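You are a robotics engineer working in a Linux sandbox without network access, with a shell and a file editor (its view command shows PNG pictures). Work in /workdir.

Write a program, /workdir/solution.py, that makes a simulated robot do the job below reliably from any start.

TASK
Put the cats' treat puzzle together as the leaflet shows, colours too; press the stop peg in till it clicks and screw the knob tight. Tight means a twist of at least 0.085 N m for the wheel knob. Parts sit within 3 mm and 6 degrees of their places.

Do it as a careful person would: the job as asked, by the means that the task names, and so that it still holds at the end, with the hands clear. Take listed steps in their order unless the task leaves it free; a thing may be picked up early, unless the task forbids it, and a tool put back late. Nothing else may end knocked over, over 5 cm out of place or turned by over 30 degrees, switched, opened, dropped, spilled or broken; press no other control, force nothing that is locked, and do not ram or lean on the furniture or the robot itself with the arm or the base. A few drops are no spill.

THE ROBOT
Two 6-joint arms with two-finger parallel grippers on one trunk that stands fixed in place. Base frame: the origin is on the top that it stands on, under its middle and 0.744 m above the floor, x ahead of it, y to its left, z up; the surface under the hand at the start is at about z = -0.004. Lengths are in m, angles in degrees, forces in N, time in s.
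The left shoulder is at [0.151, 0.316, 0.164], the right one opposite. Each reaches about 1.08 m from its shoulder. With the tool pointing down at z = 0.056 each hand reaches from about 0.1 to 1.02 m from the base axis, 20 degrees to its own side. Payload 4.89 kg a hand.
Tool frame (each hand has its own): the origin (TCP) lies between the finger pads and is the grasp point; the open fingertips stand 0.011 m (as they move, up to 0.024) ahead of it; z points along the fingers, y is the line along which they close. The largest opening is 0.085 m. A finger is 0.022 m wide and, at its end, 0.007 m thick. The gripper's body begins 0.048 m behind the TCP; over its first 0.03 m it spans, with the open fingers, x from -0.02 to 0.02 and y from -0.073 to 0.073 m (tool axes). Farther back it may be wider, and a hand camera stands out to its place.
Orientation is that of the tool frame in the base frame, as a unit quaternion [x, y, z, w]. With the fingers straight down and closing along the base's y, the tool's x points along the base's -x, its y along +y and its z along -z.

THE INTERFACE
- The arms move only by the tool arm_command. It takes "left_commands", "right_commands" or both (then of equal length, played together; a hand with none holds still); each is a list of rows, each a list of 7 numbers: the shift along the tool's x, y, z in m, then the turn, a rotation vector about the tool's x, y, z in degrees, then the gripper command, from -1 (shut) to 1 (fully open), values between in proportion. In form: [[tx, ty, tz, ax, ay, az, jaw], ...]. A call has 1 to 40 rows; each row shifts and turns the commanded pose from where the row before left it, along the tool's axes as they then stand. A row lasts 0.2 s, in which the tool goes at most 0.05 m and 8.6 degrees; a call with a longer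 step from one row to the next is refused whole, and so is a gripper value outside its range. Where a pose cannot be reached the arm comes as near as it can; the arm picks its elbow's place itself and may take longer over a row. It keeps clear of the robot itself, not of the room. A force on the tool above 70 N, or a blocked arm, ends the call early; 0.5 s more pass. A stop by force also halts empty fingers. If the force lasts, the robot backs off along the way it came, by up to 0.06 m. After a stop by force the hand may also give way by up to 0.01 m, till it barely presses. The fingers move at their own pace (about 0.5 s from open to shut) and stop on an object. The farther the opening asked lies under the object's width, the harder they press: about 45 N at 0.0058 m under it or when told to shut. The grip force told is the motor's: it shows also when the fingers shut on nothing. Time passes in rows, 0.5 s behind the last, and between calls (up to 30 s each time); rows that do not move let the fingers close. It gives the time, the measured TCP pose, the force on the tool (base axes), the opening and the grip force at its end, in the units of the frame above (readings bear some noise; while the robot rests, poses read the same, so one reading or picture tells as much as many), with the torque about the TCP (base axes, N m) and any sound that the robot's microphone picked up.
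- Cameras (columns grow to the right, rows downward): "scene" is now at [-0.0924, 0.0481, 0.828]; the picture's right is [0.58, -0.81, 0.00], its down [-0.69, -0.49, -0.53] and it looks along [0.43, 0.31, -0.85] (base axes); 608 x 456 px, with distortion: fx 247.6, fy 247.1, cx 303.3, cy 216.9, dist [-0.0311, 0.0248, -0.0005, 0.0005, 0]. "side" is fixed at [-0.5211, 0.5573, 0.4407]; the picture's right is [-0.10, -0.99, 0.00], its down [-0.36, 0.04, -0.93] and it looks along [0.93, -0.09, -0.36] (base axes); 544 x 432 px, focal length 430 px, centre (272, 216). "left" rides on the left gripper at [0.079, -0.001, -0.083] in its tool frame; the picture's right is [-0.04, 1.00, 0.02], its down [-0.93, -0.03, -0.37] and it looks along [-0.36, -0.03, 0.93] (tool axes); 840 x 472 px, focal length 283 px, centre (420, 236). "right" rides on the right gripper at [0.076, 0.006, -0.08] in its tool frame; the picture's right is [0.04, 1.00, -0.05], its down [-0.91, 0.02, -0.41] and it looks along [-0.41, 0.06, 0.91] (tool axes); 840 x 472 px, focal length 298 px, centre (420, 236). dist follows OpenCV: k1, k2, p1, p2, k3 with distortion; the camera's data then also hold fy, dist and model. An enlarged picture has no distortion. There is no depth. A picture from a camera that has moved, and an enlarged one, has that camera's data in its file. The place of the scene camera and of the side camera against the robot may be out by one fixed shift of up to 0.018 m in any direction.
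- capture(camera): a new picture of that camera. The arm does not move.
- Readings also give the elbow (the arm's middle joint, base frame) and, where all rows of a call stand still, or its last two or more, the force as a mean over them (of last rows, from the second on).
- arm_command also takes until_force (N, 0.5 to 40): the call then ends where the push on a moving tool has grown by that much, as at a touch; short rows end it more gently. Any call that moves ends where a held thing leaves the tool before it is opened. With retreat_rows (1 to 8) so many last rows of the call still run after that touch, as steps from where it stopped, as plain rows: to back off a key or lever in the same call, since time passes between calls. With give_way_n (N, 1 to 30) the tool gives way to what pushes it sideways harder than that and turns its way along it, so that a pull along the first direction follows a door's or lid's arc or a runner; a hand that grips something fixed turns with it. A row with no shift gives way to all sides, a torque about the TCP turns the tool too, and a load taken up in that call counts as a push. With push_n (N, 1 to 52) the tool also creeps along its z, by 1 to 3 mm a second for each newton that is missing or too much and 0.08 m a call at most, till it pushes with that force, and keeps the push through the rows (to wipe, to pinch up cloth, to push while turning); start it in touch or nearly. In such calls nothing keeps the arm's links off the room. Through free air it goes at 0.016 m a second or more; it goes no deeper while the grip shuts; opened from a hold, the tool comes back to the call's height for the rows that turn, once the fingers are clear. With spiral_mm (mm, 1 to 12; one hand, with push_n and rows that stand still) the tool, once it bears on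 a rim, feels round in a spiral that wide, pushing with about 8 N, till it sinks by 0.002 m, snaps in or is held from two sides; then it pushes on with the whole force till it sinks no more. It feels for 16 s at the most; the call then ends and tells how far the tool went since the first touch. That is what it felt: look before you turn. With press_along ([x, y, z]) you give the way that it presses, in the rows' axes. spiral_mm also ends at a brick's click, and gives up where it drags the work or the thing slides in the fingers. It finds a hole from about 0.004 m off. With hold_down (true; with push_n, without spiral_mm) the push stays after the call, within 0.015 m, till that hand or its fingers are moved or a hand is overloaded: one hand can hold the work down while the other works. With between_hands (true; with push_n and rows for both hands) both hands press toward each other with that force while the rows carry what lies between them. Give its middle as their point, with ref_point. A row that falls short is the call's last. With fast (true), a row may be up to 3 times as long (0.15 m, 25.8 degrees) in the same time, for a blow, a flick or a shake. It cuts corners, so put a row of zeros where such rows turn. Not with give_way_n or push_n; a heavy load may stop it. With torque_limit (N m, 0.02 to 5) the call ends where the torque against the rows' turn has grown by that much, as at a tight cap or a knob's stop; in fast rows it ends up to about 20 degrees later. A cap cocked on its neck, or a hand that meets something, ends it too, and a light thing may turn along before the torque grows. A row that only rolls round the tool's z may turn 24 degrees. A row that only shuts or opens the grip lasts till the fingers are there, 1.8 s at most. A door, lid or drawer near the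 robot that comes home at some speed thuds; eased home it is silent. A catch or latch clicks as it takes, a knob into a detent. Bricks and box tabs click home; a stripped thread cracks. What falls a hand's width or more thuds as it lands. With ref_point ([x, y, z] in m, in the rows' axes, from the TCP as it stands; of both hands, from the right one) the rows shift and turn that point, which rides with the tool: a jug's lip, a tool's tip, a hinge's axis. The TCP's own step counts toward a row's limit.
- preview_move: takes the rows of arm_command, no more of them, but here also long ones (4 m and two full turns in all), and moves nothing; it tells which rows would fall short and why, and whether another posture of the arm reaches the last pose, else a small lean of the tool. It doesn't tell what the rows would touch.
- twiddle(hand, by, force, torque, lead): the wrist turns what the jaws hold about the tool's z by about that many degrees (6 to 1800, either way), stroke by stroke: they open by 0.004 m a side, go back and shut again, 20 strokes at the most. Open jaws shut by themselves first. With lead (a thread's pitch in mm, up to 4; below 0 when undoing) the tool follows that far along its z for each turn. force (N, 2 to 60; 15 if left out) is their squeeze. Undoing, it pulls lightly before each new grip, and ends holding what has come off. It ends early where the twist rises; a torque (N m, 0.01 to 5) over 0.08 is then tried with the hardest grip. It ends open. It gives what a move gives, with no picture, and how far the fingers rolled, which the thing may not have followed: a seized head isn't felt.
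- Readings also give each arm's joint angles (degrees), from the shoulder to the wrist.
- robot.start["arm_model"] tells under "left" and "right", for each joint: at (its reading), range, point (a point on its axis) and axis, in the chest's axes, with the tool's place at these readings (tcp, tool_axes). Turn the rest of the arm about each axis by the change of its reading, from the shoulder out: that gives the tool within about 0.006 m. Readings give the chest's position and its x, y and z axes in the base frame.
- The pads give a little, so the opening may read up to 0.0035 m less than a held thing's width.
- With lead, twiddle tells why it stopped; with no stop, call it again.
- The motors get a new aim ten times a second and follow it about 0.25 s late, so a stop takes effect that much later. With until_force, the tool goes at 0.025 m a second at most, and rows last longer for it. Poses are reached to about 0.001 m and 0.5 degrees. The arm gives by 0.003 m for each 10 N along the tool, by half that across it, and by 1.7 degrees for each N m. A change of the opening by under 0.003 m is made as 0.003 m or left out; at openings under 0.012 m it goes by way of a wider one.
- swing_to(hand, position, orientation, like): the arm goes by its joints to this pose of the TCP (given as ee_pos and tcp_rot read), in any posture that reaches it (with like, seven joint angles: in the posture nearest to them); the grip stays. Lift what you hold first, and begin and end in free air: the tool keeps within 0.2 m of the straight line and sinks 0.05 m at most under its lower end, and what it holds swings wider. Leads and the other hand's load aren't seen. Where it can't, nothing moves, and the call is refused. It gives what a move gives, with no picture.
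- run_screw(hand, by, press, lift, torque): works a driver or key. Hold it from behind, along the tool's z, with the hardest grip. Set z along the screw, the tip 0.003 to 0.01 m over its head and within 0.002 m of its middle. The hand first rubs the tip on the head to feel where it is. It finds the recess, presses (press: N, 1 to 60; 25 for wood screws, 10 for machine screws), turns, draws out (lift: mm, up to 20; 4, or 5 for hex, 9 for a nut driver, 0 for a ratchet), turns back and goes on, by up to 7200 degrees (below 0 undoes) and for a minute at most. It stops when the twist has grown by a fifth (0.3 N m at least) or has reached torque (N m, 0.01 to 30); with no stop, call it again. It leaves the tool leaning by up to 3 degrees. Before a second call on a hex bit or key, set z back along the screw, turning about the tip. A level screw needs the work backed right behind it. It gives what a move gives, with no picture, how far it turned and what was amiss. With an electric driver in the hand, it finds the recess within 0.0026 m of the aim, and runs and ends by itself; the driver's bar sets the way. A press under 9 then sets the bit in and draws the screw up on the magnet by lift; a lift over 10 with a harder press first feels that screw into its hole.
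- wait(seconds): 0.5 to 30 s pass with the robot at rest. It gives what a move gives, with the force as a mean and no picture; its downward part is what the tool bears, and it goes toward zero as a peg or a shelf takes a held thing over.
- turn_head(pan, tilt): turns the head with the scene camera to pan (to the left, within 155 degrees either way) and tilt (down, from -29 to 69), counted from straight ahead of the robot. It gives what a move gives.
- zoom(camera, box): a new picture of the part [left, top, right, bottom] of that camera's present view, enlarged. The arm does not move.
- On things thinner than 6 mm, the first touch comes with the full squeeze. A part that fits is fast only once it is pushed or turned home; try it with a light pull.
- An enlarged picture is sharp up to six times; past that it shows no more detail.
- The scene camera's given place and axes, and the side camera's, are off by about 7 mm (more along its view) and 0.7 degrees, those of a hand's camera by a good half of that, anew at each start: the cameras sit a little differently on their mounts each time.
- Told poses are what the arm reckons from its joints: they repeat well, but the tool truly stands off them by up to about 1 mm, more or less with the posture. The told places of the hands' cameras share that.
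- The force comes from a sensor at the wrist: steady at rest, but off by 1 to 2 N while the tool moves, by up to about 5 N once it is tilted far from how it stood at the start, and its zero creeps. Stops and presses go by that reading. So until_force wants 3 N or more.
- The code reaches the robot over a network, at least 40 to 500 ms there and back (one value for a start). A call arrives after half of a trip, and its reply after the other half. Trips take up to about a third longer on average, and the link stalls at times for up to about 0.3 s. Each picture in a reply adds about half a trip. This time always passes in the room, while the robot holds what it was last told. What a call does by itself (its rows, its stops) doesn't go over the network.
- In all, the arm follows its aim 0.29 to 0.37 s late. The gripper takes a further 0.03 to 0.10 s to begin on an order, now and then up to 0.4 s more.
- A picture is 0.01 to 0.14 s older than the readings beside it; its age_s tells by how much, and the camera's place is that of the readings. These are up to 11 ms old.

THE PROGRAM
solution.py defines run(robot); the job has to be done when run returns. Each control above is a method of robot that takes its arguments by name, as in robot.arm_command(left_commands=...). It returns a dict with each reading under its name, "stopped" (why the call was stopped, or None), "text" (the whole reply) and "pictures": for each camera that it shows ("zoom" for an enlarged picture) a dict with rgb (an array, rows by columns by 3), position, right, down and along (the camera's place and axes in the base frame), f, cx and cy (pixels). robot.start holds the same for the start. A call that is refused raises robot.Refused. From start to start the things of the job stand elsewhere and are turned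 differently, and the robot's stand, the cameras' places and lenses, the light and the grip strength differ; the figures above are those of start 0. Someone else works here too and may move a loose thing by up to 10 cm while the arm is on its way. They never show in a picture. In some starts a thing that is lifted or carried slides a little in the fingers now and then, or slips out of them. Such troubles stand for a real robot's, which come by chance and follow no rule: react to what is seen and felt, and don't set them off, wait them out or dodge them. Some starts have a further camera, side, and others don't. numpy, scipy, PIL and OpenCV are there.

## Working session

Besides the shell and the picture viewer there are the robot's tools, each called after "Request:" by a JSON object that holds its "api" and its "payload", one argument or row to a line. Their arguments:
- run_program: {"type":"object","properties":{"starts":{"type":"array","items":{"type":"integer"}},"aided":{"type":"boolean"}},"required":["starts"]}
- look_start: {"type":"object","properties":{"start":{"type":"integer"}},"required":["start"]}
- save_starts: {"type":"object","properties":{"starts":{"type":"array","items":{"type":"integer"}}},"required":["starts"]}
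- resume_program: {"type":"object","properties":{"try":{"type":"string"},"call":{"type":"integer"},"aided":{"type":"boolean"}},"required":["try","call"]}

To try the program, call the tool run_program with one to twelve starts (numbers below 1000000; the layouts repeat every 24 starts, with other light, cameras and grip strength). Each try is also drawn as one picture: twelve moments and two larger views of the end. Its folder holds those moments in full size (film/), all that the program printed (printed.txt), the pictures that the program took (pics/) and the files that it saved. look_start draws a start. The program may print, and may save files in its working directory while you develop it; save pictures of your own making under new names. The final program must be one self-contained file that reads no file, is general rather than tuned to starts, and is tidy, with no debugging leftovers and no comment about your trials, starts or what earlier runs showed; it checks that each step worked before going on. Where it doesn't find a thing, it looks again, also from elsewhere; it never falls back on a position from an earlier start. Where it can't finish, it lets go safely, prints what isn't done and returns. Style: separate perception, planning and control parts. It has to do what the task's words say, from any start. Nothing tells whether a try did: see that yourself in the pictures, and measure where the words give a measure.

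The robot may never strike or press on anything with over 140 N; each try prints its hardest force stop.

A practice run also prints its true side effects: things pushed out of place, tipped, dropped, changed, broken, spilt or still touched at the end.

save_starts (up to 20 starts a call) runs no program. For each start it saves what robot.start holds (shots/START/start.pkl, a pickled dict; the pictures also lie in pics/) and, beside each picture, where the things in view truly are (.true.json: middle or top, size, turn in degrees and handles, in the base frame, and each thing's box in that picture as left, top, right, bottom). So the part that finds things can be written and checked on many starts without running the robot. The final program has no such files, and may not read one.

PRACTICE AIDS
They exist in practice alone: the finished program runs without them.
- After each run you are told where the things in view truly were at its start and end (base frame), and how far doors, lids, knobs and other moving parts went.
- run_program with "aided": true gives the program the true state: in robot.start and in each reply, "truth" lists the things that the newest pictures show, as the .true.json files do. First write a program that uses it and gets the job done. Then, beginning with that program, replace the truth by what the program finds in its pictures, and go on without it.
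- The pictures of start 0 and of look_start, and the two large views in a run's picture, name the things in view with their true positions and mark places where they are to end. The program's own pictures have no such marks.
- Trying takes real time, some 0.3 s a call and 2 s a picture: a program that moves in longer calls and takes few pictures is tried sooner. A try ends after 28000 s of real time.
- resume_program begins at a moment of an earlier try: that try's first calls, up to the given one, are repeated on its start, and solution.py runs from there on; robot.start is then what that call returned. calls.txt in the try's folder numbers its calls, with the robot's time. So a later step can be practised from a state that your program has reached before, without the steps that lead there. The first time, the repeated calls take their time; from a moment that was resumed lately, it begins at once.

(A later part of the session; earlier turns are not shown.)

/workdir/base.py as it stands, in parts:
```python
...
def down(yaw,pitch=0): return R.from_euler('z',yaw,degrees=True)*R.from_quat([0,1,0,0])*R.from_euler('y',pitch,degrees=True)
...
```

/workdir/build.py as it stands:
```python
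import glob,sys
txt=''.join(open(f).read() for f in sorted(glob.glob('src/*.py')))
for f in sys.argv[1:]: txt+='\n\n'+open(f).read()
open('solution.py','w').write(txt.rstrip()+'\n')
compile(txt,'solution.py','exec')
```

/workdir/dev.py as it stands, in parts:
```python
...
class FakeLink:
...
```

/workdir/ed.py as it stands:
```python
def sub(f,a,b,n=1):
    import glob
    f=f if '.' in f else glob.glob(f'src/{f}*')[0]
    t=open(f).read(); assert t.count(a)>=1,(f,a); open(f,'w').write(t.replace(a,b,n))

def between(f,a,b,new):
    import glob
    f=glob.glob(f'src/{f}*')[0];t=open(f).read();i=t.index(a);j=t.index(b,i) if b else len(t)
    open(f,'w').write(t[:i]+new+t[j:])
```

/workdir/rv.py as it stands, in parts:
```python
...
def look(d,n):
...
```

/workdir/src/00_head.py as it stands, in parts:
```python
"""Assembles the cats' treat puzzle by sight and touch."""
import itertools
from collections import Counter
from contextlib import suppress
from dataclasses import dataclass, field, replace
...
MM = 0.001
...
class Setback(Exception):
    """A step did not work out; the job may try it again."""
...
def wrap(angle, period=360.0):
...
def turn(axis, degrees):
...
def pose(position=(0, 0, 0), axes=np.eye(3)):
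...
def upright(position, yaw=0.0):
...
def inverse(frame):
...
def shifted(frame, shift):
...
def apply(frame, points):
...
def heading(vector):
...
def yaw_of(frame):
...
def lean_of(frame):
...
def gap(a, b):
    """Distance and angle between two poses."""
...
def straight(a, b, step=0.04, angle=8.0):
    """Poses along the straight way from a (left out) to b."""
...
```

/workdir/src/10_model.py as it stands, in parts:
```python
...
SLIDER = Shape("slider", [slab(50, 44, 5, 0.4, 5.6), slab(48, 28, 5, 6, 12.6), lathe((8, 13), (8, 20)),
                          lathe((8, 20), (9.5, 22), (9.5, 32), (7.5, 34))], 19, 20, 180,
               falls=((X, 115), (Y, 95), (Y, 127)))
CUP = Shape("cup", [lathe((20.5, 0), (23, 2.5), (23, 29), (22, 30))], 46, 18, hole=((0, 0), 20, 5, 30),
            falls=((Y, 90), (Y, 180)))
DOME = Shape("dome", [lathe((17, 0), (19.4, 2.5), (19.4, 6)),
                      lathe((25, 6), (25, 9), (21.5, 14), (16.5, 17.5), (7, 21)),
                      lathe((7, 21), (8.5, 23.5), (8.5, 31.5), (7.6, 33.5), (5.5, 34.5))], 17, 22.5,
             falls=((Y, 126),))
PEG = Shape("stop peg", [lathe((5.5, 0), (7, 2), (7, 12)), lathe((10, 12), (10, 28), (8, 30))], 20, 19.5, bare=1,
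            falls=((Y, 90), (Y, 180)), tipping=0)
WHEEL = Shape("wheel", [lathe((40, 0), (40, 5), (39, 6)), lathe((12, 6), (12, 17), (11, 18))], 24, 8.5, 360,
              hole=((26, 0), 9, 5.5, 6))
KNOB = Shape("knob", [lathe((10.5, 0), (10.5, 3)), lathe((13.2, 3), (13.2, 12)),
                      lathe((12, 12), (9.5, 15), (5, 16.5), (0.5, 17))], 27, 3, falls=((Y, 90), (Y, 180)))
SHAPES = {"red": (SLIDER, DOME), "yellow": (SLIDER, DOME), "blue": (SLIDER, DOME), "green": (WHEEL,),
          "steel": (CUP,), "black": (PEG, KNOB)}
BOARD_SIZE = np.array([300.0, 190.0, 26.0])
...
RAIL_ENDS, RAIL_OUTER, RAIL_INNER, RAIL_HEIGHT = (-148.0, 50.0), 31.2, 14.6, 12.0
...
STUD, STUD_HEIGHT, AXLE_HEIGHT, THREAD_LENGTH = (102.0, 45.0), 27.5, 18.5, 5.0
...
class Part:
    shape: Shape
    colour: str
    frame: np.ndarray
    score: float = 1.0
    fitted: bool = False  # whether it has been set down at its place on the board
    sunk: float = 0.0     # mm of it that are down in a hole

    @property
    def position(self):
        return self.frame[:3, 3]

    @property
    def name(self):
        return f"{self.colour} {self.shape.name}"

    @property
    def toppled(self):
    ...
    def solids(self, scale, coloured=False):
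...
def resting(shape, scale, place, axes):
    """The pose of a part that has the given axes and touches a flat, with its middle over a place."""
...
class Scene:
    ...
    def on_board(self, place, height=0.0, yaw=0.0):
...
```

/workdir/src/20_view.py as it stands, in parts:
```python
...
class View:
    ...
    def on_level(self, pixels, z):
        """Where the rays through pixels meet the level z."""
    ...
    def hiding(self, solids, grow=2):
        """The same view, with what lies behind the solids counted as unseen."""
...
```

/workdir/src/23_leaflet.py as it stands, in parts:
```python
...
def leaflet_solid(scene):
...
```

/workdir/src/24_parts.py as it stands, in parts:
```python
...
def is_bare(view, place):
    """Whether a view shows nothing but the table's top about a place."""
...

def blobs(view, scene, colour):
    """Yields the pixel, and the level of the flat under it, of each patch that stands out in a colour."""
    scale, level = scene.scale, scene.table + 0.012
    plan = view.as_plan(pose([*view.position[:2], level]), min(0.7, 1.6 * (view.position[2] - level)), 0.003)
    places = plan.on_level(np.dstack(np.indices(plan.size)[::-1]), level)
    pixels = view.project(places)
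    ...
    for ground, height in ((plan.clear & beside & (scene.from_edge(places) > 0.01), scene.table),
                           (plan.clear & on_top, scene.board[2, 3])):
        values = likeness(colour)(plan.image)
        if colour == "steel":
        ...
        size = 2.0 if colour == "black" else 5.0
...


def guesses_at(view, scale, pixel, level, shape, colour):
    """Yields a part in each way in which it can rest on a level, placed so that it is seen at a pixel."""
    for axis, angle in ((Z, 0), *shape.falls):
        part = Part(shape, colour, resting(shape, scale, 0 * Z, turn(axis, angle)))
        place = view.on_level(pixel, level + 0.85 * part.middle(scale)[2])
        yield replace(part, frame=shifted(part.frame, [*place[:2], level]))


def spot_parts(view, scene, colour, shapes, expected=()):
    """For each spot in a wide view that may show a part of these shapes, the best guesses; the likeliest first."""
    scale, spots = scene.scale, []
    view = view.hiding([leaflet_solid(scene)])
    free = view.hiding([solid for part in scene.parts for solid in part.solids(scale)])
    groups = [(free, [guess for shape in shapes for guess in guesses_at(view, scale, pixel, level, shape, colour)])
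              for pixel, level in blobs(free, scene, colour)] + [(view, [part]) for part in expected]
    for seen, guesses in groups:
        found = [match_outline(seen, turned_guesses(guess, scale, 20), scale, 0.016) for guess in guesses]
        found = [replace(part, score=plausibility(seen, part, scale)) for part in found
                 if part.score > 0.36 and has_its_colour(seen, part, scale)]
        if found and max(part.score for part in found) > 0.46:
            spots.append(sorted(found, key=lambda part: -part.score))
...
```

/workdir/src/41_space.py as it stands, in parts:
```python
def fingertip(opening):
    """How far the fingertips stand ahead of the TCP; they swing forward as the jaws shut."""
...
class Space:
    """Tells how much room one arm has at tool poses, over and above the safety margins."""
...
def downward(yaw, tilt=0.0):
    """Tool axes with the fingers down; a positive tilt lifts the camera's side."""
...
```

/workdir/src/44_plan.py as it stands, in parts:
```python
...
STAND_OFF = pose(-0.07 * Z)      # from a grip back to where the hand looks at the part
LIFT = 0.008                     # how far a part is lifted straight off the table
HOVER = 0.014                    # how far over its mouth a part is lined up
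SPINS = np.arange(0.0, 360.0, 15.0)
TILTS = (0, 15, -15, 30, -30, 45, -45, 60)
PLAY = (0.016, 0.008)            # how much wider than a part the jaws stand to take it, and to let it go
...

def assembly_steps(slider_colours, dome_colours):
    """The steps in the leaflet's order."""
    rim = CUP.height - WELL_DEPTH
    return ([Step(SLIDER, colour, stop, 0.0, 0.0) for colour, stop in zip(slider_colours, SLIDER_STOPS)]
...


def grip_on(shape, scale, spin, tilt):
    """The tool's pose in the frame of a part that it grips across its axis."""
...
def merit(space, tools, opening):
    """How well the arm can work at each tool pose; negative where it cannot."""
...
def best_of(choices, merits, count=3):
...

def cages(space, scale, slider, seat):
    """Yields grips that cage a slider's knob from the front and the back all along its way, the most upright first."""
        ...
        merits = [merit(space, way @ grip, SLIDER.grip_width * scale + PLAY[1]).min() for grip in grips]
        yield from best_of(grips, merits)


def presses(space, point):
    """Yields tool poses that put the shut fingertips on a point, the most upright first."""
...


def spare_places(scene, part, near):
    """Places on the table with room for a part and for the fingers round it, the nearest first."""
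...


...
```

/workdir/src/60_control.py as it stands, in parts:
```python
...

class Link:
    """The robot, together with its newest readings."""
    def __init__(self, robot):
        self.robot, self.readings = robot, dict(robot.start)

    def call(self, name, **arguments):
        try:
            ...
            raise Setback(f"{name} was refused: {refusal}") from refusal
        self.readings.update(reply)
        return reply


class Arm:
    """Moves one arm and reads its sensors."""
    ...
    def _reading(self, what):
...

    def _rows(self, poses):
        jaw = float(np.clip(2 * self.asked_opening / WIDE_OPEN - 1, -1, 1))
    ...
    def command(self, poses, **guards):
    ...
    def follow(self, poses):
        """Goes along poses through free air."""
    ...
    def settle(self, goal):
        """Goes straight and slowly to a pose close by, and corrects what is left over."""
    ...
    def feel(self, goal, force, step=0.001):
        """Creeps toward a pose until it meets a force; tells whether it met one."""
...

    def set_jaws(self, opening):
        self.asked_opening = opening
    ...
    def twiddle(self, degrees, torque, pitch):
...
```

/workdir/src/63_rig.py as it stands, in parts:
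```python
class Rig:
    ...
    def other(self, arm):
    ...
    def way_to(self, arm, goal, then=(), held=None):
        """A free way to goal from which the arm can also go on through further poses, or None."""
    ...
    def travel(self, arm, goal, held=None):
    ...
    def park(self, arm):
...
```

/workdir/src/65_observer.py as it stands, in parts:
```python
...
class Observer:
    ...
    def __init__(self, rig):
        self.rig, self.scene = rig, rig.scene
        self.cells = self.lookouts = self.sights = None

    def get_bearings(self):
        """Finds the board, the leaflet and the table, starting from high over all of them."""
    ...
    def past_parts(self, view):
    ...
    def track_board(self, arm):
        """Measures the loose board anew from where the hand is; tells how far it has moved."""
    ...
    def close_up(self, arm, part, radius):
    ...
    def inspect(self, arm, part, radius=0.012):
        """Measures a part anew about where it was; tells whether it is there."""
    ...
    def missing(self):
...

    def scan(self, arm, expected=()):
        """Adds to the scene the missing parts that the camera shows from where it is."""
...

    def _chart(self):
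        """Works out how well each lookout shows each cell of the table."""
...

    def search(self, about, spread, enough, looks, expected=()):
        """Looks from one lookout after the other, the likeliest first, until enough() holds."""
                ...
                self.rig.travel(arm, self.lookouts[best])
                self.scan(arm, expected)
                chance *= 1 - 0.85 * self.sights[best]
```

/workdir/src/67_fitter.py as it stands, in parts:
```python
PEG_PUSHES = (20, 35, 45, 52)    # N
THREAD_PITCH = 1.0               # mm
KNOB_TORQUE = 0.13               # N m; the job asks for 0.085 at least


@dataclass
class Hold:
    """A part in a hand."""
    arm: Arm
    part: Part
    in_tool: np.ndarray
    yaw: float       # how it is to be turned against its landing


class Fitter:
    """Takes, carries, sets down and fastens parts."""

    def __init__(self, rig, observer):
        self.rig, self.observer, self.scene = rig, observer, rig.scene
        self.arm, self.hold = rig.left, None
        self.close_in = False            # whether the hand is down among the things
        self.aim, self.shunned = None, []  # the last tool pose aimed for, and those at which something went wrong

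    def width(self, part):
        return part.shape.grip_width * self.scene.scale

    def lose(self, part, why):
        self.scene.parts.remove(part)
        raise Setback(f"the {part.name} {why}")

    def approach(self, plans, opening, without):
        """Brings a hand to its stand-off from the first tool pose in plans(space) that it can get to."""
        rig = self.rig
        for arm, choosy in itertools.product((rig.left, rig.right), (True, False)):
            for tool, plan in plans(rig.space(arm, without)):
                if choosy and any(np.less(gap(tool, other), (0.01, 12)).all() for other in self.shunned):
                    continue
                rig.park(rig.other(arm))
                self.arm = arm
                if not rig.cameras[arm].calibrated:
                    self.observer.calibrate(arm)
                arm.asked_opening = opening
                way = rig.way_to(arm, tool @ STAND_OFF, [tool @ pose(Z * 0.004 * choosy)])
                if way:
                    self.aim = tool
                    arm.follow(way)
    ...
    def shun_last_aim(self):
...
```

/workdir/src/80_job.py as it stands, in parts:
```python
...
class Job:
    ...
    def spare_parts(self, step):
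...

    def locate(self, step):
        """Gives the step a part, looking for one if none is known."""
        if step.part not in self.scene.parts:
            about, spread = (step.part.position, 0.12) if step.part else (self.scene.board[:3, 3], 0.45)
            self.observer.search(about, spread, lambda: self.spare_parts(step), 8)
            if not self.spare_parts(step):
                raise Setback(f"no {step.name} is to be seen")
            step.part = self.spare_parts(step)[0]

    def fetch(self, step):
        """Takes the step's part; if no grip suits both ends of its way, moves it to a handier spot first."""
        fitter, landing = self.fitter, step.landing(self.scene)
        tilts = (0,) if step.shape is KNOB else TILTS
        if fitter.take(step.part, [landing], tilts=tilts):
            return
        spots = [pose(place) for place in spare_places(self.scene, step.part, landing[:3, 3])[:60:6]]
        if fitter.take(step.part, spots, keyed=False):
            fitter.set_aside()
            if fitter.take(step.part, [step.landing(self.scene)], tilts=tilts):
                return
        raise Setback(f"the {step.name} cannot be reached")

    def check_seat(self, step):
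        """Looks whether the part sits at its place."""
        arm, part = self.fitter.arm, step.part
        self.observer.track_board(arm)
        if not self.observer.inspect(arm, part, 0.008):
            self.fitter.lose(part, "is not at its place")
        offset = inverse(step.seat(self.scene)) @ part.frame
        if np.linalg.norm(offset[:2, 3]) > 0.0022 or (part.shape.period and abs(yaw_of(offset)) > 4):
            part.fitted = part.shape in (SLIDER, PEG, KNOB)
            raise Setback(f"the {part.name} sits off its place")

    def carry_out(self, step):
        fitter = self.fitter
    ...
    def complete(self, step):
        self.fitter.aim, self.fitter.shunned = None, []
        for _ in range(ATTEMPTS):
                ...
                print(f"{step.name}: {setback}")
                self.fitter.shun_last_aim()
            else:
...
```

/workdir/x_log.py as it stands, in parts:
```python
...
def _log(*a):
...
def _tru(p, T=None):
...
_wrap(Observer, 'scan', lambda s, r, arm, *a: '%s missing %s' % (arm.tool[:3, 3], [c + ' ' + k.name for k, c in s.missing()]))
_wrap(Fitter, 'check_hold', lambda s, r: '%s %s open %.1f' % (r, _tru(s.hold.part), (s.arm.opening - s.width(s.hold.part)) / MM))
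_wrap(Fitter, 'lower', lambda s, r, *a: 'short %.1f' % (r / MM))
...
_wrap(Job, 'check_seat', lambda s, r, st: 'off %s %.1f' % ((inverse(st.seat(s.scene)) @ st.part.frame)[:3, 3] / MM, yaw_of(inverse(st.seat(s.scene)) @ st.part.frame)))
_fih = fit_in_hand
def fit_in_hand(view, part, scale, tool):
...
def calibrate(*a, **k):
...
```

```bash
cd /workdir && python3 - <<'E'
from ed import *
sub('24','''def blobs(view, scene, colour):
    """Yields the pixel, and the level of the flat under it, of each patch that stands out in a colour."""''','''def blobs(view, scene, colour, on_board):
    """Yields the pixel, and the level of the flat under it, of each patch that stands out in a colour."""''')
sub('24','(plan.clear & on_top, scene.board[2, 3])','(plan.clear & on_top & on_board, scene.board[2, 3])')
between('24','def guesses_at','    for seen, guesses in groups','''def guesses_at(view, scale, pixel, level, shape, colour):
    """Yields a part in each way in which it can rest on a level, placed so that it is seen at a pixel."""
    for axis, angle in ((Z, 0), *shape.falls):
        part = Part(shape, colour, resting(shape, scale, 0 * Z, turn(axis, angle)))
        place = view.on_level(pixel, level + 0.85 * part.middle(scale)[2])
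        yield replace(part, frame=shifted(part.frame, [*place[:2], level]))


def spot_parts(view, scene, colour, shapes, astray=False, expected=()):
    """For each spot in a wide view that may show a part of these shapes, the best guesses; the likeliest first.

    Parts stand upright on the table unless they have gone astray.
    """
    scale, spots = scene.scale, []
    view = view.hiding([leaflet_solid(scene)])
    free = view.hiding([solid for part in scene.parts for solid in part.solids(scale)])
    groups = [(free, [guess for shape in shapes for guess in guesses_at(view, scale, pixel, level, shape, colour)
                      if astray or not guess.toppled])
              for pixel, level in blobs(free, scene, colour, astray)] + [(view, [part]) for part in expected]
''')
between('65','    def scan','    def _chart','''    def forget(self, part):
        self.scene.parts.remove(part)
        self.misses.append(part.position)

    def believes(self, part):
        """Whether a newly seen part is one that is missing; where one was sought in vain, it takes more to tell."""
        misses = sum(np.linalg.norm(part.position - place) < 0.012 for place in self.misses)
        return ((part.shape, part.colour) in self.missing() and part.score > min(0.6 + 0.08 * misses, 0.85)
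                and all(np.linalg.norm(part.position - known.position) > 0.015 for known in self.scene.parts))

    def scan(self, arm, astray, expected):
        """Adds to the scene the missing parts that the camera shows from where it is."""
        scene, view = self.scene, self.rig.cameras[arm].look()
        for colour in dict.fromkeys(colour for _, colour in self.missing()):
            shapes = [shape for shape in SHAPES[colour] if (shape, colour) in self.missing()]
            spots = spot_parts(view, scene, colour, shapes, astray, [p for p in expected if p.colour == colour])
            seen = [identify(self.close_up(arm, guesses[0], 0.02), guesses, scene.scale, 0.012) for guesses in spots[:4]]
            for part in sorted(filter(None, seen), key=lambda part: -part.score - 0.2 * part.fitted):
                if self.believes(part):
                    scene.parts.append(part)

''')
sub('65','enough, looks, expected=()):','enough, looks, astray=False, expected=()):')
sub('65','self.scan(arm, expected)','self.scan(arm, astray, expected)')
sub('65','''        self.cells = self.lookouts = self.sights = None
''','''        self.cells = self.lookouts = self.sights = None
        self.misses = []    # where a part was taken to be but was not
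''')
sub('44','''

def assembly_steps''','''
    def sunk_at(self, scene, frame):
        """How many mm of the part are out of sight when it has got as far as frame."""
        if self.shape is SLIDER:
            return RAIL_HEIGHT if gap(frame, self.landing(scene))[0] > 0.04 else 0.0
        return 0.0 if self.place == STUD else self.mouth - (frame - scene.board)[2, 3] / scene.scale

    def stages(self, scene):
        """The part as it would be at points of its way from its landing to its seat."""
        frames = [self.landing(scene)] * (self.shape is SLIDER) + straight(self.landing(scene), self.seat(scene), 0.025)
        return [Part(self.shape, self.colour, frame, fitted=True, sunk=self.sunk_at(scene, frame)) for frame in frames]

    def note(self, scene, frame):
        """Records how far the part has got on the board."""
        self.part.frame, self.part.fitted, self.part.sunk = frame, True, self.sunk_at(scene, frame)


def assembly_steps''')
between('44','@dataclass\nclass Transfer','def cages','''@dataclass
class Grip:
    """How a part is taken."""
    tool: np.ndarray     # in the part's frame
    width: float
    yaw: float = 0.0     # how the part is to be turned against its landing


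def transfers(space, scale, part, landing=None, tilts=TILTS):
    """Yields grips with which an arm can take an upright part and set it down on landing, the most upright first."""
    width, yaws = part.shape.grip_width * scale, SPINS[None] - SPINS[:, None]
    for tilt in tilts:
        grips = np.array([grip_on(part.shape, scale, spin, tilt) for spin in SPINS])
        merits = merit(space, part.frame @ grips, width + PLAY[0])[:, None]
        if landing is not None and merits.max() > 0:
            askew = yaws % (part.shape.period or SPINS[1]) != 0
            merits = merits + merit(space, landing @ grips, width + PLAY[1]) - 100 * askew
        for k in best_of(range(len(SPINS)), merits.max(1)):
            yield Grip(grips[k], width, yaws[k, merits[k].argmax()])


def grip_across(part, scale, axes):
    """The grip with the given tool axes across a part's widest section, as far from its foot as the ground allows."""
    points = apply(part.frame, part.shape.points * scale)
    across = (points - part.position) @ axes[:, 1]
    width, middle = np.ptp(across), points[np.abs(across) > across.max() - 0.0008].mean(0)
    for aside in np.linspace(0.007, -0.007, 8) * np.sign(axes[:, 0] @ part.frame[:3, 2]):
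        tips = middle + axes @ (aside, 0, 0.005)
        if tips[2] - 0.011 * abs(axes[2, 0]) > points[:, 2].min() + 0.002:
            break
    return Grip(inverse(part.frame) @ pose(tips - axes[:, 2] * fingertip(width), axes), width)


def tilt_when_upright(part_in_tool):
    """The tool's tilt at which a held part stands upright."""
    return np.degrees(np.arctan2(part_in_tool[0, 2], -part_in_tool[2, 2]))


def rightings(space, scale, part):
    """Yields grips with which an arm can stand a toppled part up, or lay it on its side if it is upside down."""
    upside_down = lean_of(part.frame) > 160
    spins = SPINS if upside_down else heading(part.frame[:3, 2]) + np.array([0, 180])
    slack = 3 + (90 if upside_down else part.shape.tipping)
    for tilt in (45, -45, -30, 60, 30):
        grips = [grip_across(part, scale, downward(spin, tilt)) for spin in spins]
        grips = [grip for grip in grips
                 if min(TILTS) - slack < tilt_when_upright(inverse(grip.tool)) < max(TILTS) + slack]
        if grips:
            yield from best_of(grips, merit(space, [part.frame @ grip.tool for grip in grips], grips[0].width + PLAY[0]))


def set_down_axes(part, tool):
    """The axes with which a held part is best set down: upright, near enough to it, or else on its side."""
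    in_tool = inverse(tool) @ part.frame
    wanted = tilt_when_upright(in_tool)
    tilt = np.clip(wanted, min(TILTS) - 5, max(TILTS) + 5)
    if abs(wanted - tilt) > part.shape.tipping + 15:
        tilt = np.clip(wanted - 90 * np.sign(wanted), min(TILTS) - 5, max(TILTS) + 5)
    return downward(heading(tool[:3, 1]) - 90, tilt) @ in_tool[:3, :3]


''')
sub('60','''    def set_jaws(self, opening):''','''    def ease(self):
        """Takes back as much of a downward push as the arm has given under it."""
        if self.force[2] > 3:
            self.command(straight(self.tool, shifted(self.tool, Z * self.force[2] * ARM_GIVE), 0.003))

    def set_jaws(self, opening):''')
sub('60','''class Link:''','''ARM_GIVE = 0.0003    # m for each N along the tool


class Link:''')
sub('60','''        self.robot, self.readings = robot, dict(robot.start)
''','''        self.robot, self.readings = robot, dict(robot.start)
        self.clicks = 0
''')
sub('60','''        self.readings.update(reply)
''','''        self.readings.update(reply)
        self.clicks += bool(re.search(r"heard:.*(snap|click)", reply["text"]))
''')
sub('00','import itertools\n','import itertools\nimport re\n')
between('60','''    @property
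    def torque''','    def _rows','')
open('src/67_fitter.py','w').write('''PEG_PUSHES = (20, 35, 45, 52)    # N
THREAD_PITCH = 1.0               # mm
KNOB_TORQUE = 0.13               # N m; the job asks for 0.085 at least


@dataclass
class Hold:
    """A part in the hand."""
    part: Part
    grip: Grip
    in_tool: np.ndarray


class Handler:
    """Takes parts, carries them and sets them down, with whichever hand suits."""

    def __init__(self, rig, observer):
        self.rig, self.observer, self.scene = rig, observer, rig.scene
        self.arm, self.hold = rig.left, None
        self.close_in = False    # whether the hand is down among the things
        self.aims = []           # the tool poses that were aimed for
        self.shunned = []        # those at which something went wrong

    def lose(self, part, why):
        self.observer.forget(part)
        raise Setback(f"the {part.name} {why}")

    def approach(self, part, frame, grips, play):
        """Brings a hand to its stand-off from the first of grips(space) on a frame that it can get to."""
        rig = self.rig
        for arm, choosy in itertools.product((rig.left, rig.right), (True, False)):
            for grip in grips(rig.space(arm, part)):
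                tool = frame @ grip.tool
                if choosy and any(np.less(gap(tool, other), (0.01, 12)).all() for other in self.shunned):
                    continue
                rig.park(rig.other(arm))
                self.arm = arm
                if not (rig.cameras[arm].calibrated or self.observer.calibrate(arm)):
                    raise Setback(f"the {arm.name} camera could not be calibrated")
                arm.asked_opening = grip.width + play
                way = rig.way_to(arm, tool @ STAND_OFF, [tool @ pose(Z * 0.004 * choosy)])
                if way:
                    self.aims.append(tool)
                    arm.follow(way)
                    return grip
        return None

    def reach(self, tool):
        self.close_in = True
        self.arm.follow(straight(self.arm.tool, tool @ pose(-0.035 * Z), 0.02))
        self.arm.settle(tool)

    def let_go(self):
        """Opens the jaws if they grip, and draws the hand back to its stand-off."""
        self.hold, self.close_in = None, True
        if self.arm.squeezing and self.arm.opening > 0.002:
            self.arm.set_jaws(self.arm.opening + PLAY[1])
        self.arm.follow(straight(self.arm.tool, self.arm.tool @ STAND_OFF, 0.015))
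        self.close_in = False

    def take(self, part, grips):
        """Takes a part with one of grips(space); tells whether a hand can get to one."""
        planned = part.frame
        grip = self.approach(part, planned, grips, PLAY[0])
        if grip is None:
            return False
        arm = self.arm
        for radius, move in ((0.012, self.reach), (0.004, arm.settle)):
            if not self.observer.inspect(arm, part, radius):
                self.lose(part, "is not where it was")
            if np.greater(gap(part.frame, planned), (0.005, 6)).any():
                raise Setback(f"the {part.name} has moved")
            move(part.frame @ grip.tool)
        arm.set_jaws(0.0 if part.shape is PEG else grip.width - 0.008)
        if abs(arm.opening - grip.width + 0.001) > 0.0035:
            arm.set_jaws(grip.width + PLAY[0])
            raise Setback(f"the fingers did not shut on the {part.name}")
        in_tool = inverse(arm.tool) @ part.frame
        self.hold = Hold(part, grip, shifted(in_tool, -Y * in_tool[1, 3]))
        part.fitted, part.sunk = False, 0.0
        arm.follow([shifted(arm.tool, Z * LIFT)])
        self.rise_over_board()
        return True

    def held(self):
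        """The held part, where it is now."""
        part = self.hold.part
        part.frame = self.arm.tool @ self.hold.in_tool
        if self.arm.opening < self.arm.asked_opening + 0.002:
            self.hold, self.close_in = None, self.arm.tool[2, 3] < self.scene.board[2, 3] + 0.08
            self.lose(part, "slipped out of the fingers")
        return part

    def rise_over_board(self):
        """Lifts a held part straight up if it is among the board's fittings."""
        place = apply(inverse(self.scene.board), self.held().position)
        if (np.abs(place[:2]) < BOARD_SIZE[:2] / 2 * self.scene.scale).all() and place[2] < 0.035:
            self.arm.follow(straight(self.arm.tool, shifted(self.arm.tool, Z * (0.04 - place[2])), 0.005))

    def check_hold(self):
        """Measures how the part sits in the fingers; tells whether that is still as it was taken."""
        part, tool = self.held(), self.arm.tool
        seen, firm = fit_in_hand(self.observer.close_up(self.arm, part, 0.012), part, self.scene.scale, tool)
        self.hold.in_tool = inverse(tool) @ seen.frame
        self.held()
        return firm

    def carry_aside(self):
        """Takes the held part to over a bare spot at which the left hand can take it from above; gives the spot."""
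        arm, hold, scene, rig = self.arm, self.hold, self.scene, self.rig
        part, tries = hold.part, 0
        space, later = rig.space(arm, part), rig.space(rig.left, part)
        grips = np.array([grip_on(part.shape, scene.scale, spin, 0) for spin in SPINS[::3]])
        for place in spare_places(scene, part, arm.tool[:3, 3]):
            if (merit(later, pose(place) @ grips, hold.grip.width + PLAY[0]) > 0).mean() < 0.7:
                continue
            frame = resting(part.shape, scene.scale, Z * 0.008, set_down_axes(self.held(), arm.tool))
            tools = [upright(place, spin) @ frame @ inverse(hold.in_tool) for spin in SPINS]
            merits = merit(space, tools, arm.opening + PLAY[1]) + 1 - np.abs(wrap(SPINS)) / 200
            for goal in best_of(tools, merits, 1):
                way = rig.way_to(arm, shifted(goal, Z * 0.04), [goal], part)
                if way:
                    arm.follow(way)
                    self.check_hold()
                    tries += 1
                    if is_bare(self.observer.past_parts(rig.cameras[arm].look()), place) or tries > 5:
                        return place
        raise Setback(f"there is no room to put the {part.name} down")

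    def set_aside(self):
        """Puts the held part down on the table, as upright as the grip allows."""
        arm, scale, place = self.arm, self.scene.scale, self.carry_aside()
        part = self.held()
        goal = resting(part.shape, scale, place, set_down_axes(part, arm.tool)) @ inverse(self.hold.in_tool)
        arm.settle(shifted(goal, Z * 0.02))
        arm.feel(shifted(goal, -Z * 0.008), 3.0)
        if not self.held().toppled:
            part.frame = upright([*part.position[:2], place[2]], yaw_of(part.frame))
        self.let_go()
        if not self.observer.inspect(arm, part, 0.016):
            self.lose(part, "did not stay as it was put")

    def get_clear(self):
        """Leaves the hand empty and in free air, whatever it was doing."""
        if self.hold:
            self.rise_over_board()
            self.set_aside()
        elif self.close_in:
            self.let_go()


class Fitter(Handler):
    """Sets parts into the board and fastens them."""

    def __init__(self, rig, observer):
        super().__init__(rig, observer)
        self.clicks_before = 0

    def tool_for(self, frame):
        return frame @ upright(0 * Z, self.hold.grip.yaw) @ inverse(self.hold.in_tool)

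    def lower(self, goal, forces):
        """Lets the held part down to a tool pose, stopping at each of the forces; tells how far it stays above."""
        arm = self.arm
        for force in forces:
            arm.feel(shifted(goal, -Z * MM), force)
            if arm.tool[2, 3] < goal[2, 3] + 0.0015 or arm.force[2] > 35:
                break
        short = arm.tool[2, 3] - goal[2, 3]
        arm.ease()
        return short

    def insert(self, step):
        """Carries the held part to the board and sets it into its place."""
        arm, scene = self.arm, self.scene
        depth = (scene.on_board(step.place, step.mouth) - step.landing(scene))[2, 3]
        for _ in range(3):
            self.rig.travel(arm, shifted(self.tool_for(step.landing(scene)), Z * (depth + HOVER)), self.held())
            if not self.check_hold():
                raise Setback(f"the {step.name} slid in the fingers")
            if self.observer.track_board(arm) < 0.005:
                break
        goal, self.clicks_before = self.tool_for(step.landing(scene)), self.rig.link.clicks
        arm.settle(shifted(goal, Z * (depth + 0.003)))
        short = self.lower(goal, (4, 8, 12, 16, 20, 24) if step.shape is PEG else (4, 4, 7))
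        if short > (0.003 if step.shape in (PEG, KNOB) else 0.002):
            raise Setback(f"the {step.name} does not go in")
        self.held()
        self.hold = None
        step.note(scene, step.landing(scene))
        if step.shape is KNOB:
            self.turn_knob(step.part, 360)
        self.let_go()

    def come_to(self, part, frame, grips, play):
        """Brings a hand to its stand-off from a part on the board, and measures the board from there."""
        grip = self.approach(part, frame, grips, play)
        if grip is None:
            raise Setback(f"the {part.name} cannot be reached")
        self.observer.track_board(self.arm)
        return grip

    def slide_home(self, step):
        """Pushes a slider along the track with the jaws loosely round its knob."""
        scene, part = self.scene, step.part
        part.frame = part.frame @ upright(0 * Z, 180 * (gap(part.frame, scene.board)[1] > 90))
        grip = self.come_to(part, part.frame, lambda space: cages(space, scene.scale, part.frame, step.seat(scene)),
                            PLAY[1])
        arm, seat = self.arm, step.seat(scene)
        if not self.observer.inspect(arm, part):
            self.lose(part, "is not in the track")
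        offset = inverse(seat) @ part.frame
        if not part.sunk and (abs(offset[1, 3]) > 0.0025 or abs(yaw_of(offset)) > 5):
            part.fitted = False
            raise Setback(f"the {part.name} is not in line with the track")
        start = seat @ pose(X * offset[0, 3])
        self.reach(start @ grip.tool)
        arm.set_jaws(grip.width + 0.004)
        pushing = pose(-X * np.sign(offset[0, 3]) * (arm.opening - grip.width) / 2) @ grip.tool
        blocked = any(arm.feel(stop @ pushing, 5.0, 0.0025) for stop in straight(start, seat, 0.05))
        step.note(scene, seat @ pose(X * blocked * (inverse(seat) @ arm.tool @ inverse(pushing))[0, 3]))
        arm.settle(part.frame @ grip.tool)
        arm.set_jaws(grip.width + PLAY[1])
        self.let_go()
        if blocked:
            raise Setback(f"the {part.name} sticks in the track")

    def touch_top(self, step):
        """Sets the shut fingertips on a part at its place; gives the tool's pose for when that is home."""
        scene = self.scene
        grip = self.come_to(step.part, step.seat(scene),
                            lambda space: presses(space, step.seat(scene), step.shape.height * scene.scale), 0.0)
        arm, home, self.close_in = self.arm, step.seat(scene) @ grip.tool, True
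        arm.set_jaws(0.0)
        arm.follow(straight(arm.tool, shifted(home, Z * 0.022), 0.015))
        arm.settle(shifted(home, Z * 0.012))
        if not arm.feel(shifted(home, -Z * 0.004), 3.0):
            self.lose(step.part, "is not at its place")
        return home

    def press_home(self, step):
        """Presses on the peg until it clicks."""
        home, arm, link = self.touch_top(step), self.arm, self.rig.link
        for push in PEG_PUSHES:
            arm.command([arm.tool] * 8, push_n=push, press_along=(-arm.tool[2, :3]).tolist())
            if link.clicks > self.clicks_before:
                break
        arm.ease()
        arm.follow([shifted(arm.tool, Z * 0.004)])
        arm.feel(shifted(home, -Z * 0.004), 3.0)
        proud = arm.tool[2, 3] - home[2, 3]
        self.let_go()
        if proud > (0.003 if link.clicks > self.clicks_before else 0.0015):
            raise Setback("the stop peg does not click home")
        step.note(self.scene, step.seat(self.scene))

    def turn_knob(self, knob, degrees):
        """Turns the knob stroke by stroke; tells whether the twist rose to the torque."""
        reply = self.arm.twiddle(degrees, KNOB_TORQUE, THREAD_PITCH)
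        lowest = self.scene.on_board(STUD, AXLE_HEIGHT)[2, 3]
        sunk = np.sign(degrees) * abs(reply["fingers rolled"]) / 360 * THREAD_PITCH * MM
        knob.frame = shifted(knob.frame, -Z * min(sunk, knob.position[2] - lowest))
        return "rose to the torque" in (reply["stopped"] or "")

    def reach_knob(self, step):
        scene, knob = self.scene, step.part
        grip = self.come_to(knob, knob.frame, lambda space: transfers(space, scene.scale, knob, tilts=(0,)), PLAY[1])
        if not self.observer.inspect(self.arm, knob, 0.004):
            self.lose(knob, "is not on its stud")
        self.reach(knob.frame @ grip.tool)

    def screw_tight(self, step):
        """Turns the knob down its thread until it is tight, and feels whether it is all the way down."""
        self.reach_knob(step)
        tight = any(self.turn_knob(step.part, 900) for _ in range(4))
        self.let_go()
        if not tight:
            raise Setback("the knob does not get tight")
        home = self.touch_top(step)
        proud = self.arm.tool[2, 3] - home[2, 3]
        self.let_go()
        if proud > 0.003:
            step.note(self.scene, shifted(step.seat(self.scene), Z * proud))
            self.reach_knob(step)
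            self.turn_knob(step.part, -540)
            raise Setback("the knob binds on its thread")
        step.note(self.scene, step.seat(self.scene))


''')
sub('44','''        yield from best_of(grips, merits)

''','''        yield from (Grip(grip, SLIDER.grip_width * scale) for grip in best_of(grips, merits))

''')
between('44','def presses','def spare_places','''def presses(space, frame, height):
    """Yields grips that put the shut fingertips on the top of a part, the most upright first."""
    for tilt in (0, 8, -8, 16, -16, 25, -25):
        corner = np.array([-0.009 * np.sign(tilt), 0, fingertip(0.0)])
        grips = np.array([pose(Z * height, downward(spin, tilt)) @ pose(-corner) for spin in SPINS])
        yield from (Grip(grip, 0.0) for grip in best_of(grips, merit(space, frame @ grips, 0.0)))


''')
between('80','    def locate','    def carry_out','''    def locate(self, step):
        """Gives the step a part, looking for one if none is known."""
        if step.part not in self.scene.parts:
            about, spread = (step.part.position, 0.12) if step.part else (self.scene.board[:3, 3], 0.45)
            self.observer.search(about, spread, lambda: self.spare_parts(step), 8, True, step.stages(self.scene))
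            if not self.spare_parts(step):
                raise Setback(f"no {step.name} is to be seen")
            step.part = max(self.spare_parts(step), key=lambda part: part.fitted)

    def fetch(self, step):
        """Takes the step's part; if it lies toppled, or no grip suits both ends of its way, moves it first."""
        fitter, part, scale, landing = self.fitter, step.part, self.scene.scale, step.landing(self.scene)
        tilts = (0,) if step.shape is KNOB else TILTS
        for _ in range(3):
            if not part.toppled and fitter.take(part, lambda space: transfers(space, scale, part, landing, tilts)):
                return
            if not fitter.take(part, lambda space: (rightings if part.toppled else transfers)(space, scale, part)):
                break
            fitter.set_aside()
        raise Setback(f"the {step.name} cannot be taken")

    def check_seat(self, step):
        """Looks whether the part sits at its place."""
        arm, part = self.fitter.arm, step.part
        self.observer.track_board(arm)
        if not self.observer.inspect(arm, part, 0.008):
            self.fitter.lose(part, "is not at its place")
        offset = inverse(step.seat(self.scene)) @ part.frame
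        if np.linalg.norm(offset[:2, 3]) > 0.0022 or (part.shape is WHEEL and abs(yaw_of(offset)) > 4):
            part.fitted = part.shape in (SLIDER, PEG, KNOB)
            raise Setback(f"the {part.name} sits off its place")

''')
sub('80','self.fitter.aim, self.fitter.shunned = None, []','self.fitter.aims, self.fitter.shunned = [], []')
sub('80','self.fitter.shun_last_aim()','self.fitter.shunned += self.fitter.aims[-1:]')
sub('x_log.py','s.width(s.hold.part)','s.hold.grip.width')
sub('x_log.py',"'%s %s open %.1f' % (r,","'%s grip %s %s open %.1f' % (r, s.arm._reading('grip_force'),")
sub('x_log.py',"_fih = fit_in_hand","""_idf = identify
def identify(view, guesses, scale, radius):
    r = _idf(view, guesses, scale, radius)
    if _tb.extract_stack()[-2].name != 'inspect' and (not r or r.score < 0.8 or r.toppled): _log('      identify', bool(r), identify.last.name, identify.last.position, _tru(identify.last))
    return r
_fih = fit_in_hand""")
E
python3 build.py x_log.py; python3 lint.py; python3 - <<'E'
from rv import *
v,sc,l=look('016_start0',190)
g=spot_parts(v,sc,'black',[PEG],True)[0];p=g[0];sc.parts.append(p)
link=FakeLink(start(0));L=Arm(link,'left');R=Arm(link,'right');sp=Space(sc,L.body,R.body,None,p)
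for sh in (PEG,KNOB,CUP,DOME,SLIDER):
  for f in sh.falls:
    q=Part(sh,'black',resting(sh,sc.scale,np.array([.45,.6,sc.table]),turn(Z,30)@turn(*f)))
    G=list(rightings(sp,sc.scale,q))
    print(sh.name,f[1],[(round(tilt_when_upright(inverse(q.frame@g.tool))),round(tilt_when_upright(inverse(g.tool))),round(lean_of(set_down_axes(q,q.frame@g.tool))),round(g.width/MM)) for g in G][:7])
print(len(list(rightings(sp,sc.scale,p))))
E
```

```text
unused: ['run']
long: [647, 1370, 1742, 1783]
stop peg 90 [(45, -45, 0, 21), (-30, 60, 0, 21), (60, -30, 0, 21)]
stop peg 180 [(45, -135, 90, 21), (45, -135, 90, 21), (45, -135, 90, 21), (-45, 135, 90, 21), (-45, 135, 90, 21), (-45, 135, 90, 21), (-30, 150, 90, 21)]
knob 90 [(45, -45, 0, 28), (-30, 60, 0, 28), (60, -30, 0, 28), (30, -60, 10, 28)]
knob 180 [(45, -135, 90, 28), (45, -135, 90, 28), (45, -135, 90, 28), (-45, 135, 90, 28), (-45, 135, 90, 28), (-45, 135, 90, 28), (-30, 150, 90, 28)]
cup 90 [(45, -45, 0, 48), (-30, 60, 0, 48), (60, -30, 0, 48), (30, -60, 10, 48)]
cup 180 [(45, -135, 90, 48), (45, -135, 90, 48), (45, -135, 90, 48), (-45, 135, 90, 48), (-45, 135, 90, 48), (-45, 135, 90, 48), (-30, 150, 90, 48)]
dome 126 [(60, -66, 16, 52)]
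slider 115 []
slider 95 [(45, -50, 0, 46), (-30, 65, 0, 46), (60, -35, 0, 46), (30, -65, 15, 46)]
slider 127 [(60, -67, 17, 46)]
0
```

```bash
cd /workdir && python3 - <<'E'
from ed import *
between('44','def rightings','def cages','''def rightings(space, scale, part):
    """Yields grips with which an arm can stand a toppled part up, or lay it on its side if it is upside down.

    After them come those that only serve to move it as it lies.
    """
    lean, others = lean_of(part.frame), []
    spins, aim = (SPINS, 90.0) if lean > 160 else (heading(part.frame[:3, 2]) + np.array([0, 180]), 0.0)
    for tilt in (45, 60, -30, -45, 30, 0, 15, -15):
        grips = [grip_across(part, scale, downward(spin, tilt)) for spin in spins]
        for grip in best_of(grips, merit(space, [part.frame @ g.tool for g in grips], grips[0].width + PLAY[0])):
            grip.lean = aim
            if lean_of(set_down_axes(inverse(grip.tool), aim)) < aim + part.shape.tipping + 5:
                yield grip
            else:
                others.append((abs(tilt), replace(grip, lean=lean)))
    yield from (grip for _, grip in sorted(others, key=lambda other: other[0]))


def set_down_axes(part_in_tool, lean, yaw=0.0):
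    """The axes of a held part when the tool, at some yaw, tilts it as near to a lean as it can."""
    upright_at = np.degrees(np.arctan2(part_in_tool[0, 2], -part_in_tool[2, 2]))
    tilt = np.clip(upright_at - lean * np.sign(upright_at), min(TILTS), max(TILTS))
    return downward(yaw, tilt) @ part_in_tool[:3, :3]


def is_handy(space, scale, part):
    """Whether an arm could easily take a part from above or, if it is toppled, stand it up."""
    if part.toppled:
        return sum(grip.lean < lean_of(part.frame) - 30 for grip in rightings(space, scale, part)) >= 2
    grips = np.array([grip_on(part.shape, scale, spin, 0) for spin in SPINS[::3]])
    return (merit(space, part.frame @ grips, part.shape.grip_width * scale + PLAY[0]) > 0).mean() > 0.7


''')
between('44','def tilt_when_upright','def rightings','')
sub('44','''    yaw: float = 0.0     # how the part is to be turned against its landing
''','''    yaw: float = 0.0     # how the part is to be turned against its landing
    lean: float = 0.0    # how it is to lean if it is put down on the table
''')
sub('10','falls=((X, 115), (Y, 95), (Y, 127)))','falls=((X, 115), (Y, 95), (Y, 127)), tipping=42)')
sub('10','falls=((Y, 126),))','falls=((Y, 126),), tipping=42)')
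between('67','    def carry_aside','    def get_clear','''    def set_down_poses(self, place):
        """Yields tool poses that put the held part on a place so that the left hand can easily take it again."""
        arm, hold, scale, part = self.arm, self.hold, self.scene.scale, self.hold.part
        space, later = self.rig.space(arm, part), self.rig.space(self.rig.left, part)
        axes = set_down_axes(hold.in_tool, hold.grip.lean, heading(arm.tool[:3, 1]) - 90)
        frames = np.array([resting(part.shape, scale, place, turn(Z, spin) @ axes) for spin in SPINS])
        merits = merit(space, pose(Z * 0.008) @ frames @ inverse(hold.in_tool), arm.opening + PLAY[1])
        for frame in best_of(frames, merits + 1 - np.abs(wrap(SPINS)) / 200, 8 if hold.grip.lean else 1):
            if is_handy(later, scale, replace(part, frame=frame if hold.grip.lean else pose(place))):
                yield frame @ inverse(hold.in_tool)

    def carry_aside(self):
        """Takes the held part to over a bare and handy spot of the table; gives that spot."""
        arm, rig, tries = self.arm, self.rig, 0
        for place in spare_places(self.scene, self.hold.part, arm.tool[:3, 3]):
            goal = next(self.set_down_poses(place), None)
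            way = goal is not None and rig.way_to(arm, shifted(goal, Z * 0.05), [goal], self.held())
            if way:
                arm.follow(way)
                self.check_hold()
                tries += 1
                if is_bare(self.observer.past_parts(rig.cameras[arm].look()), place) or tries > 5:
                    return place
        raise Setback(f"there is no room to put the {self.hold.part.name} down")

    def set_aside(self):
        """Puts the held part down on the table, as upright as the grip allows."""
        arm, hold, part, place = self.arm, self.hold, self.hold.part, self.carry_aside()
        axes = set_down_axes(hold.in_tool, hold.grip.lean, heading(arm.tool[:3, 1]) - 90)
        goal = resting(part.shape, self.scene.scale, place, axes) @ inverse(hold.in_tool)
        room = self.rig.space(arm, part).room([goal], arm.opening)[0]
        arm.settle(shifted(goal, Z * 0.02))
        arm.feel(shifted(goal, -Z * np.clip(room - 0.002, -0.01, 0.008)), 3.0)
        self.held()
        if not hold.grip.lean:
            part.frame = upright([*part.position[:2], place[2]], yaw_of(part.frame))
        self.let_go()
        if not self.observer.inspect(arm, part, 0.016):
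            self.lose(part, "did not stay as it was put")

''')
E
python3 build.py x_log.py; python3 lint.py; python3 - <<'E'
from rv import *
v,sc,l=look('016_start0',190)
g=spot_parts(v,sc,'black',[PEG],True)[0];p=g[0];sc.parts.append(p)
link=FakeLink(start(0));L=Arm(link,'left');R=Arm(link,'right');sp=Space(sc,L.body,R.body,None,p)
for sh in (PEG,KNOB,CUP,DOME,SLIDER):
  for f in sh.falls:
    q=Part(sh,'black',resting(sh,sc.scale,np.array([.3,.7,sc.table]),turn(Z,30)@turn(*f)))
    G=list(rightings(sp,sc.scale,q))
    print(sh.name,f[1],is_handy(sp,sc.scale,q),[(round(180-lean_of(q.frame@g.tool)),round(lean_of(set_down_axes(inverse(g.tool),g.lean)))) for g in G][:9])
print([(round(180-lean_of(p.frame@g.tool)),g.lean) for g in rightings(sp,sc.scale,p)])
E
```

```text
unused: ['run']
long: [647, 1748, 1789]
stop peg 90 True [(45, 0), (30, 0), (0, 90), (0, 90), (15, 90), (15, 90), (15, 90), (15, 90), (30, 90)]
stop peg 180 True [(45, 90), (45, 90), (45, 90), (60, 90), (60, 90), (60, 90), (30, 90), (30, 90), (30, 90)]
knob 90 True [(45, 0), (30, 0), (30, 15), (0, 30), (15, 30), (15, 15), (0, 90), (15, 90), (15, 90)]
knob 180 True [(45, 90), (45, 90), (45, 90), (60, 90), (60, 90), (60, 90), (30, 90), (30, 90), (30, 90)]
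cup 90 True [(45, 0), (30, 0), (30, 15), (0, 30), (15, 30), (15, 15), (0, 90), (15, 90), (15, 90)]
cup 180 True [(45, 90), (45, 90), (45, 90), (60, 90), (60, 90), (60, 90), (30, 90), (30, 90), (30, 90)]
dome 126 True [(45, 36), (30, 36), (0, 126), (0, 126), (15, 126), (15, 126), (15, 126), (15, 126), (30, 126)]
slider 115 True [(45, 25), (30, 25), (30, 40), (15, 40), (0, 115), (0, 115), (15, 115), (15, 115), (15, 115)]
slider 95 True [(45, 5), (30, 5), (30, 20), (0, 35), (15, 35), (15, 20), (0, 95), (15, 95), (15, 95)]
slider 127 True [(45, 37), (30, 37), (0, 127), (0, 127), (15, 127), (15, 127), (15, 127), (15, 127), (30, 127)]
[]
```

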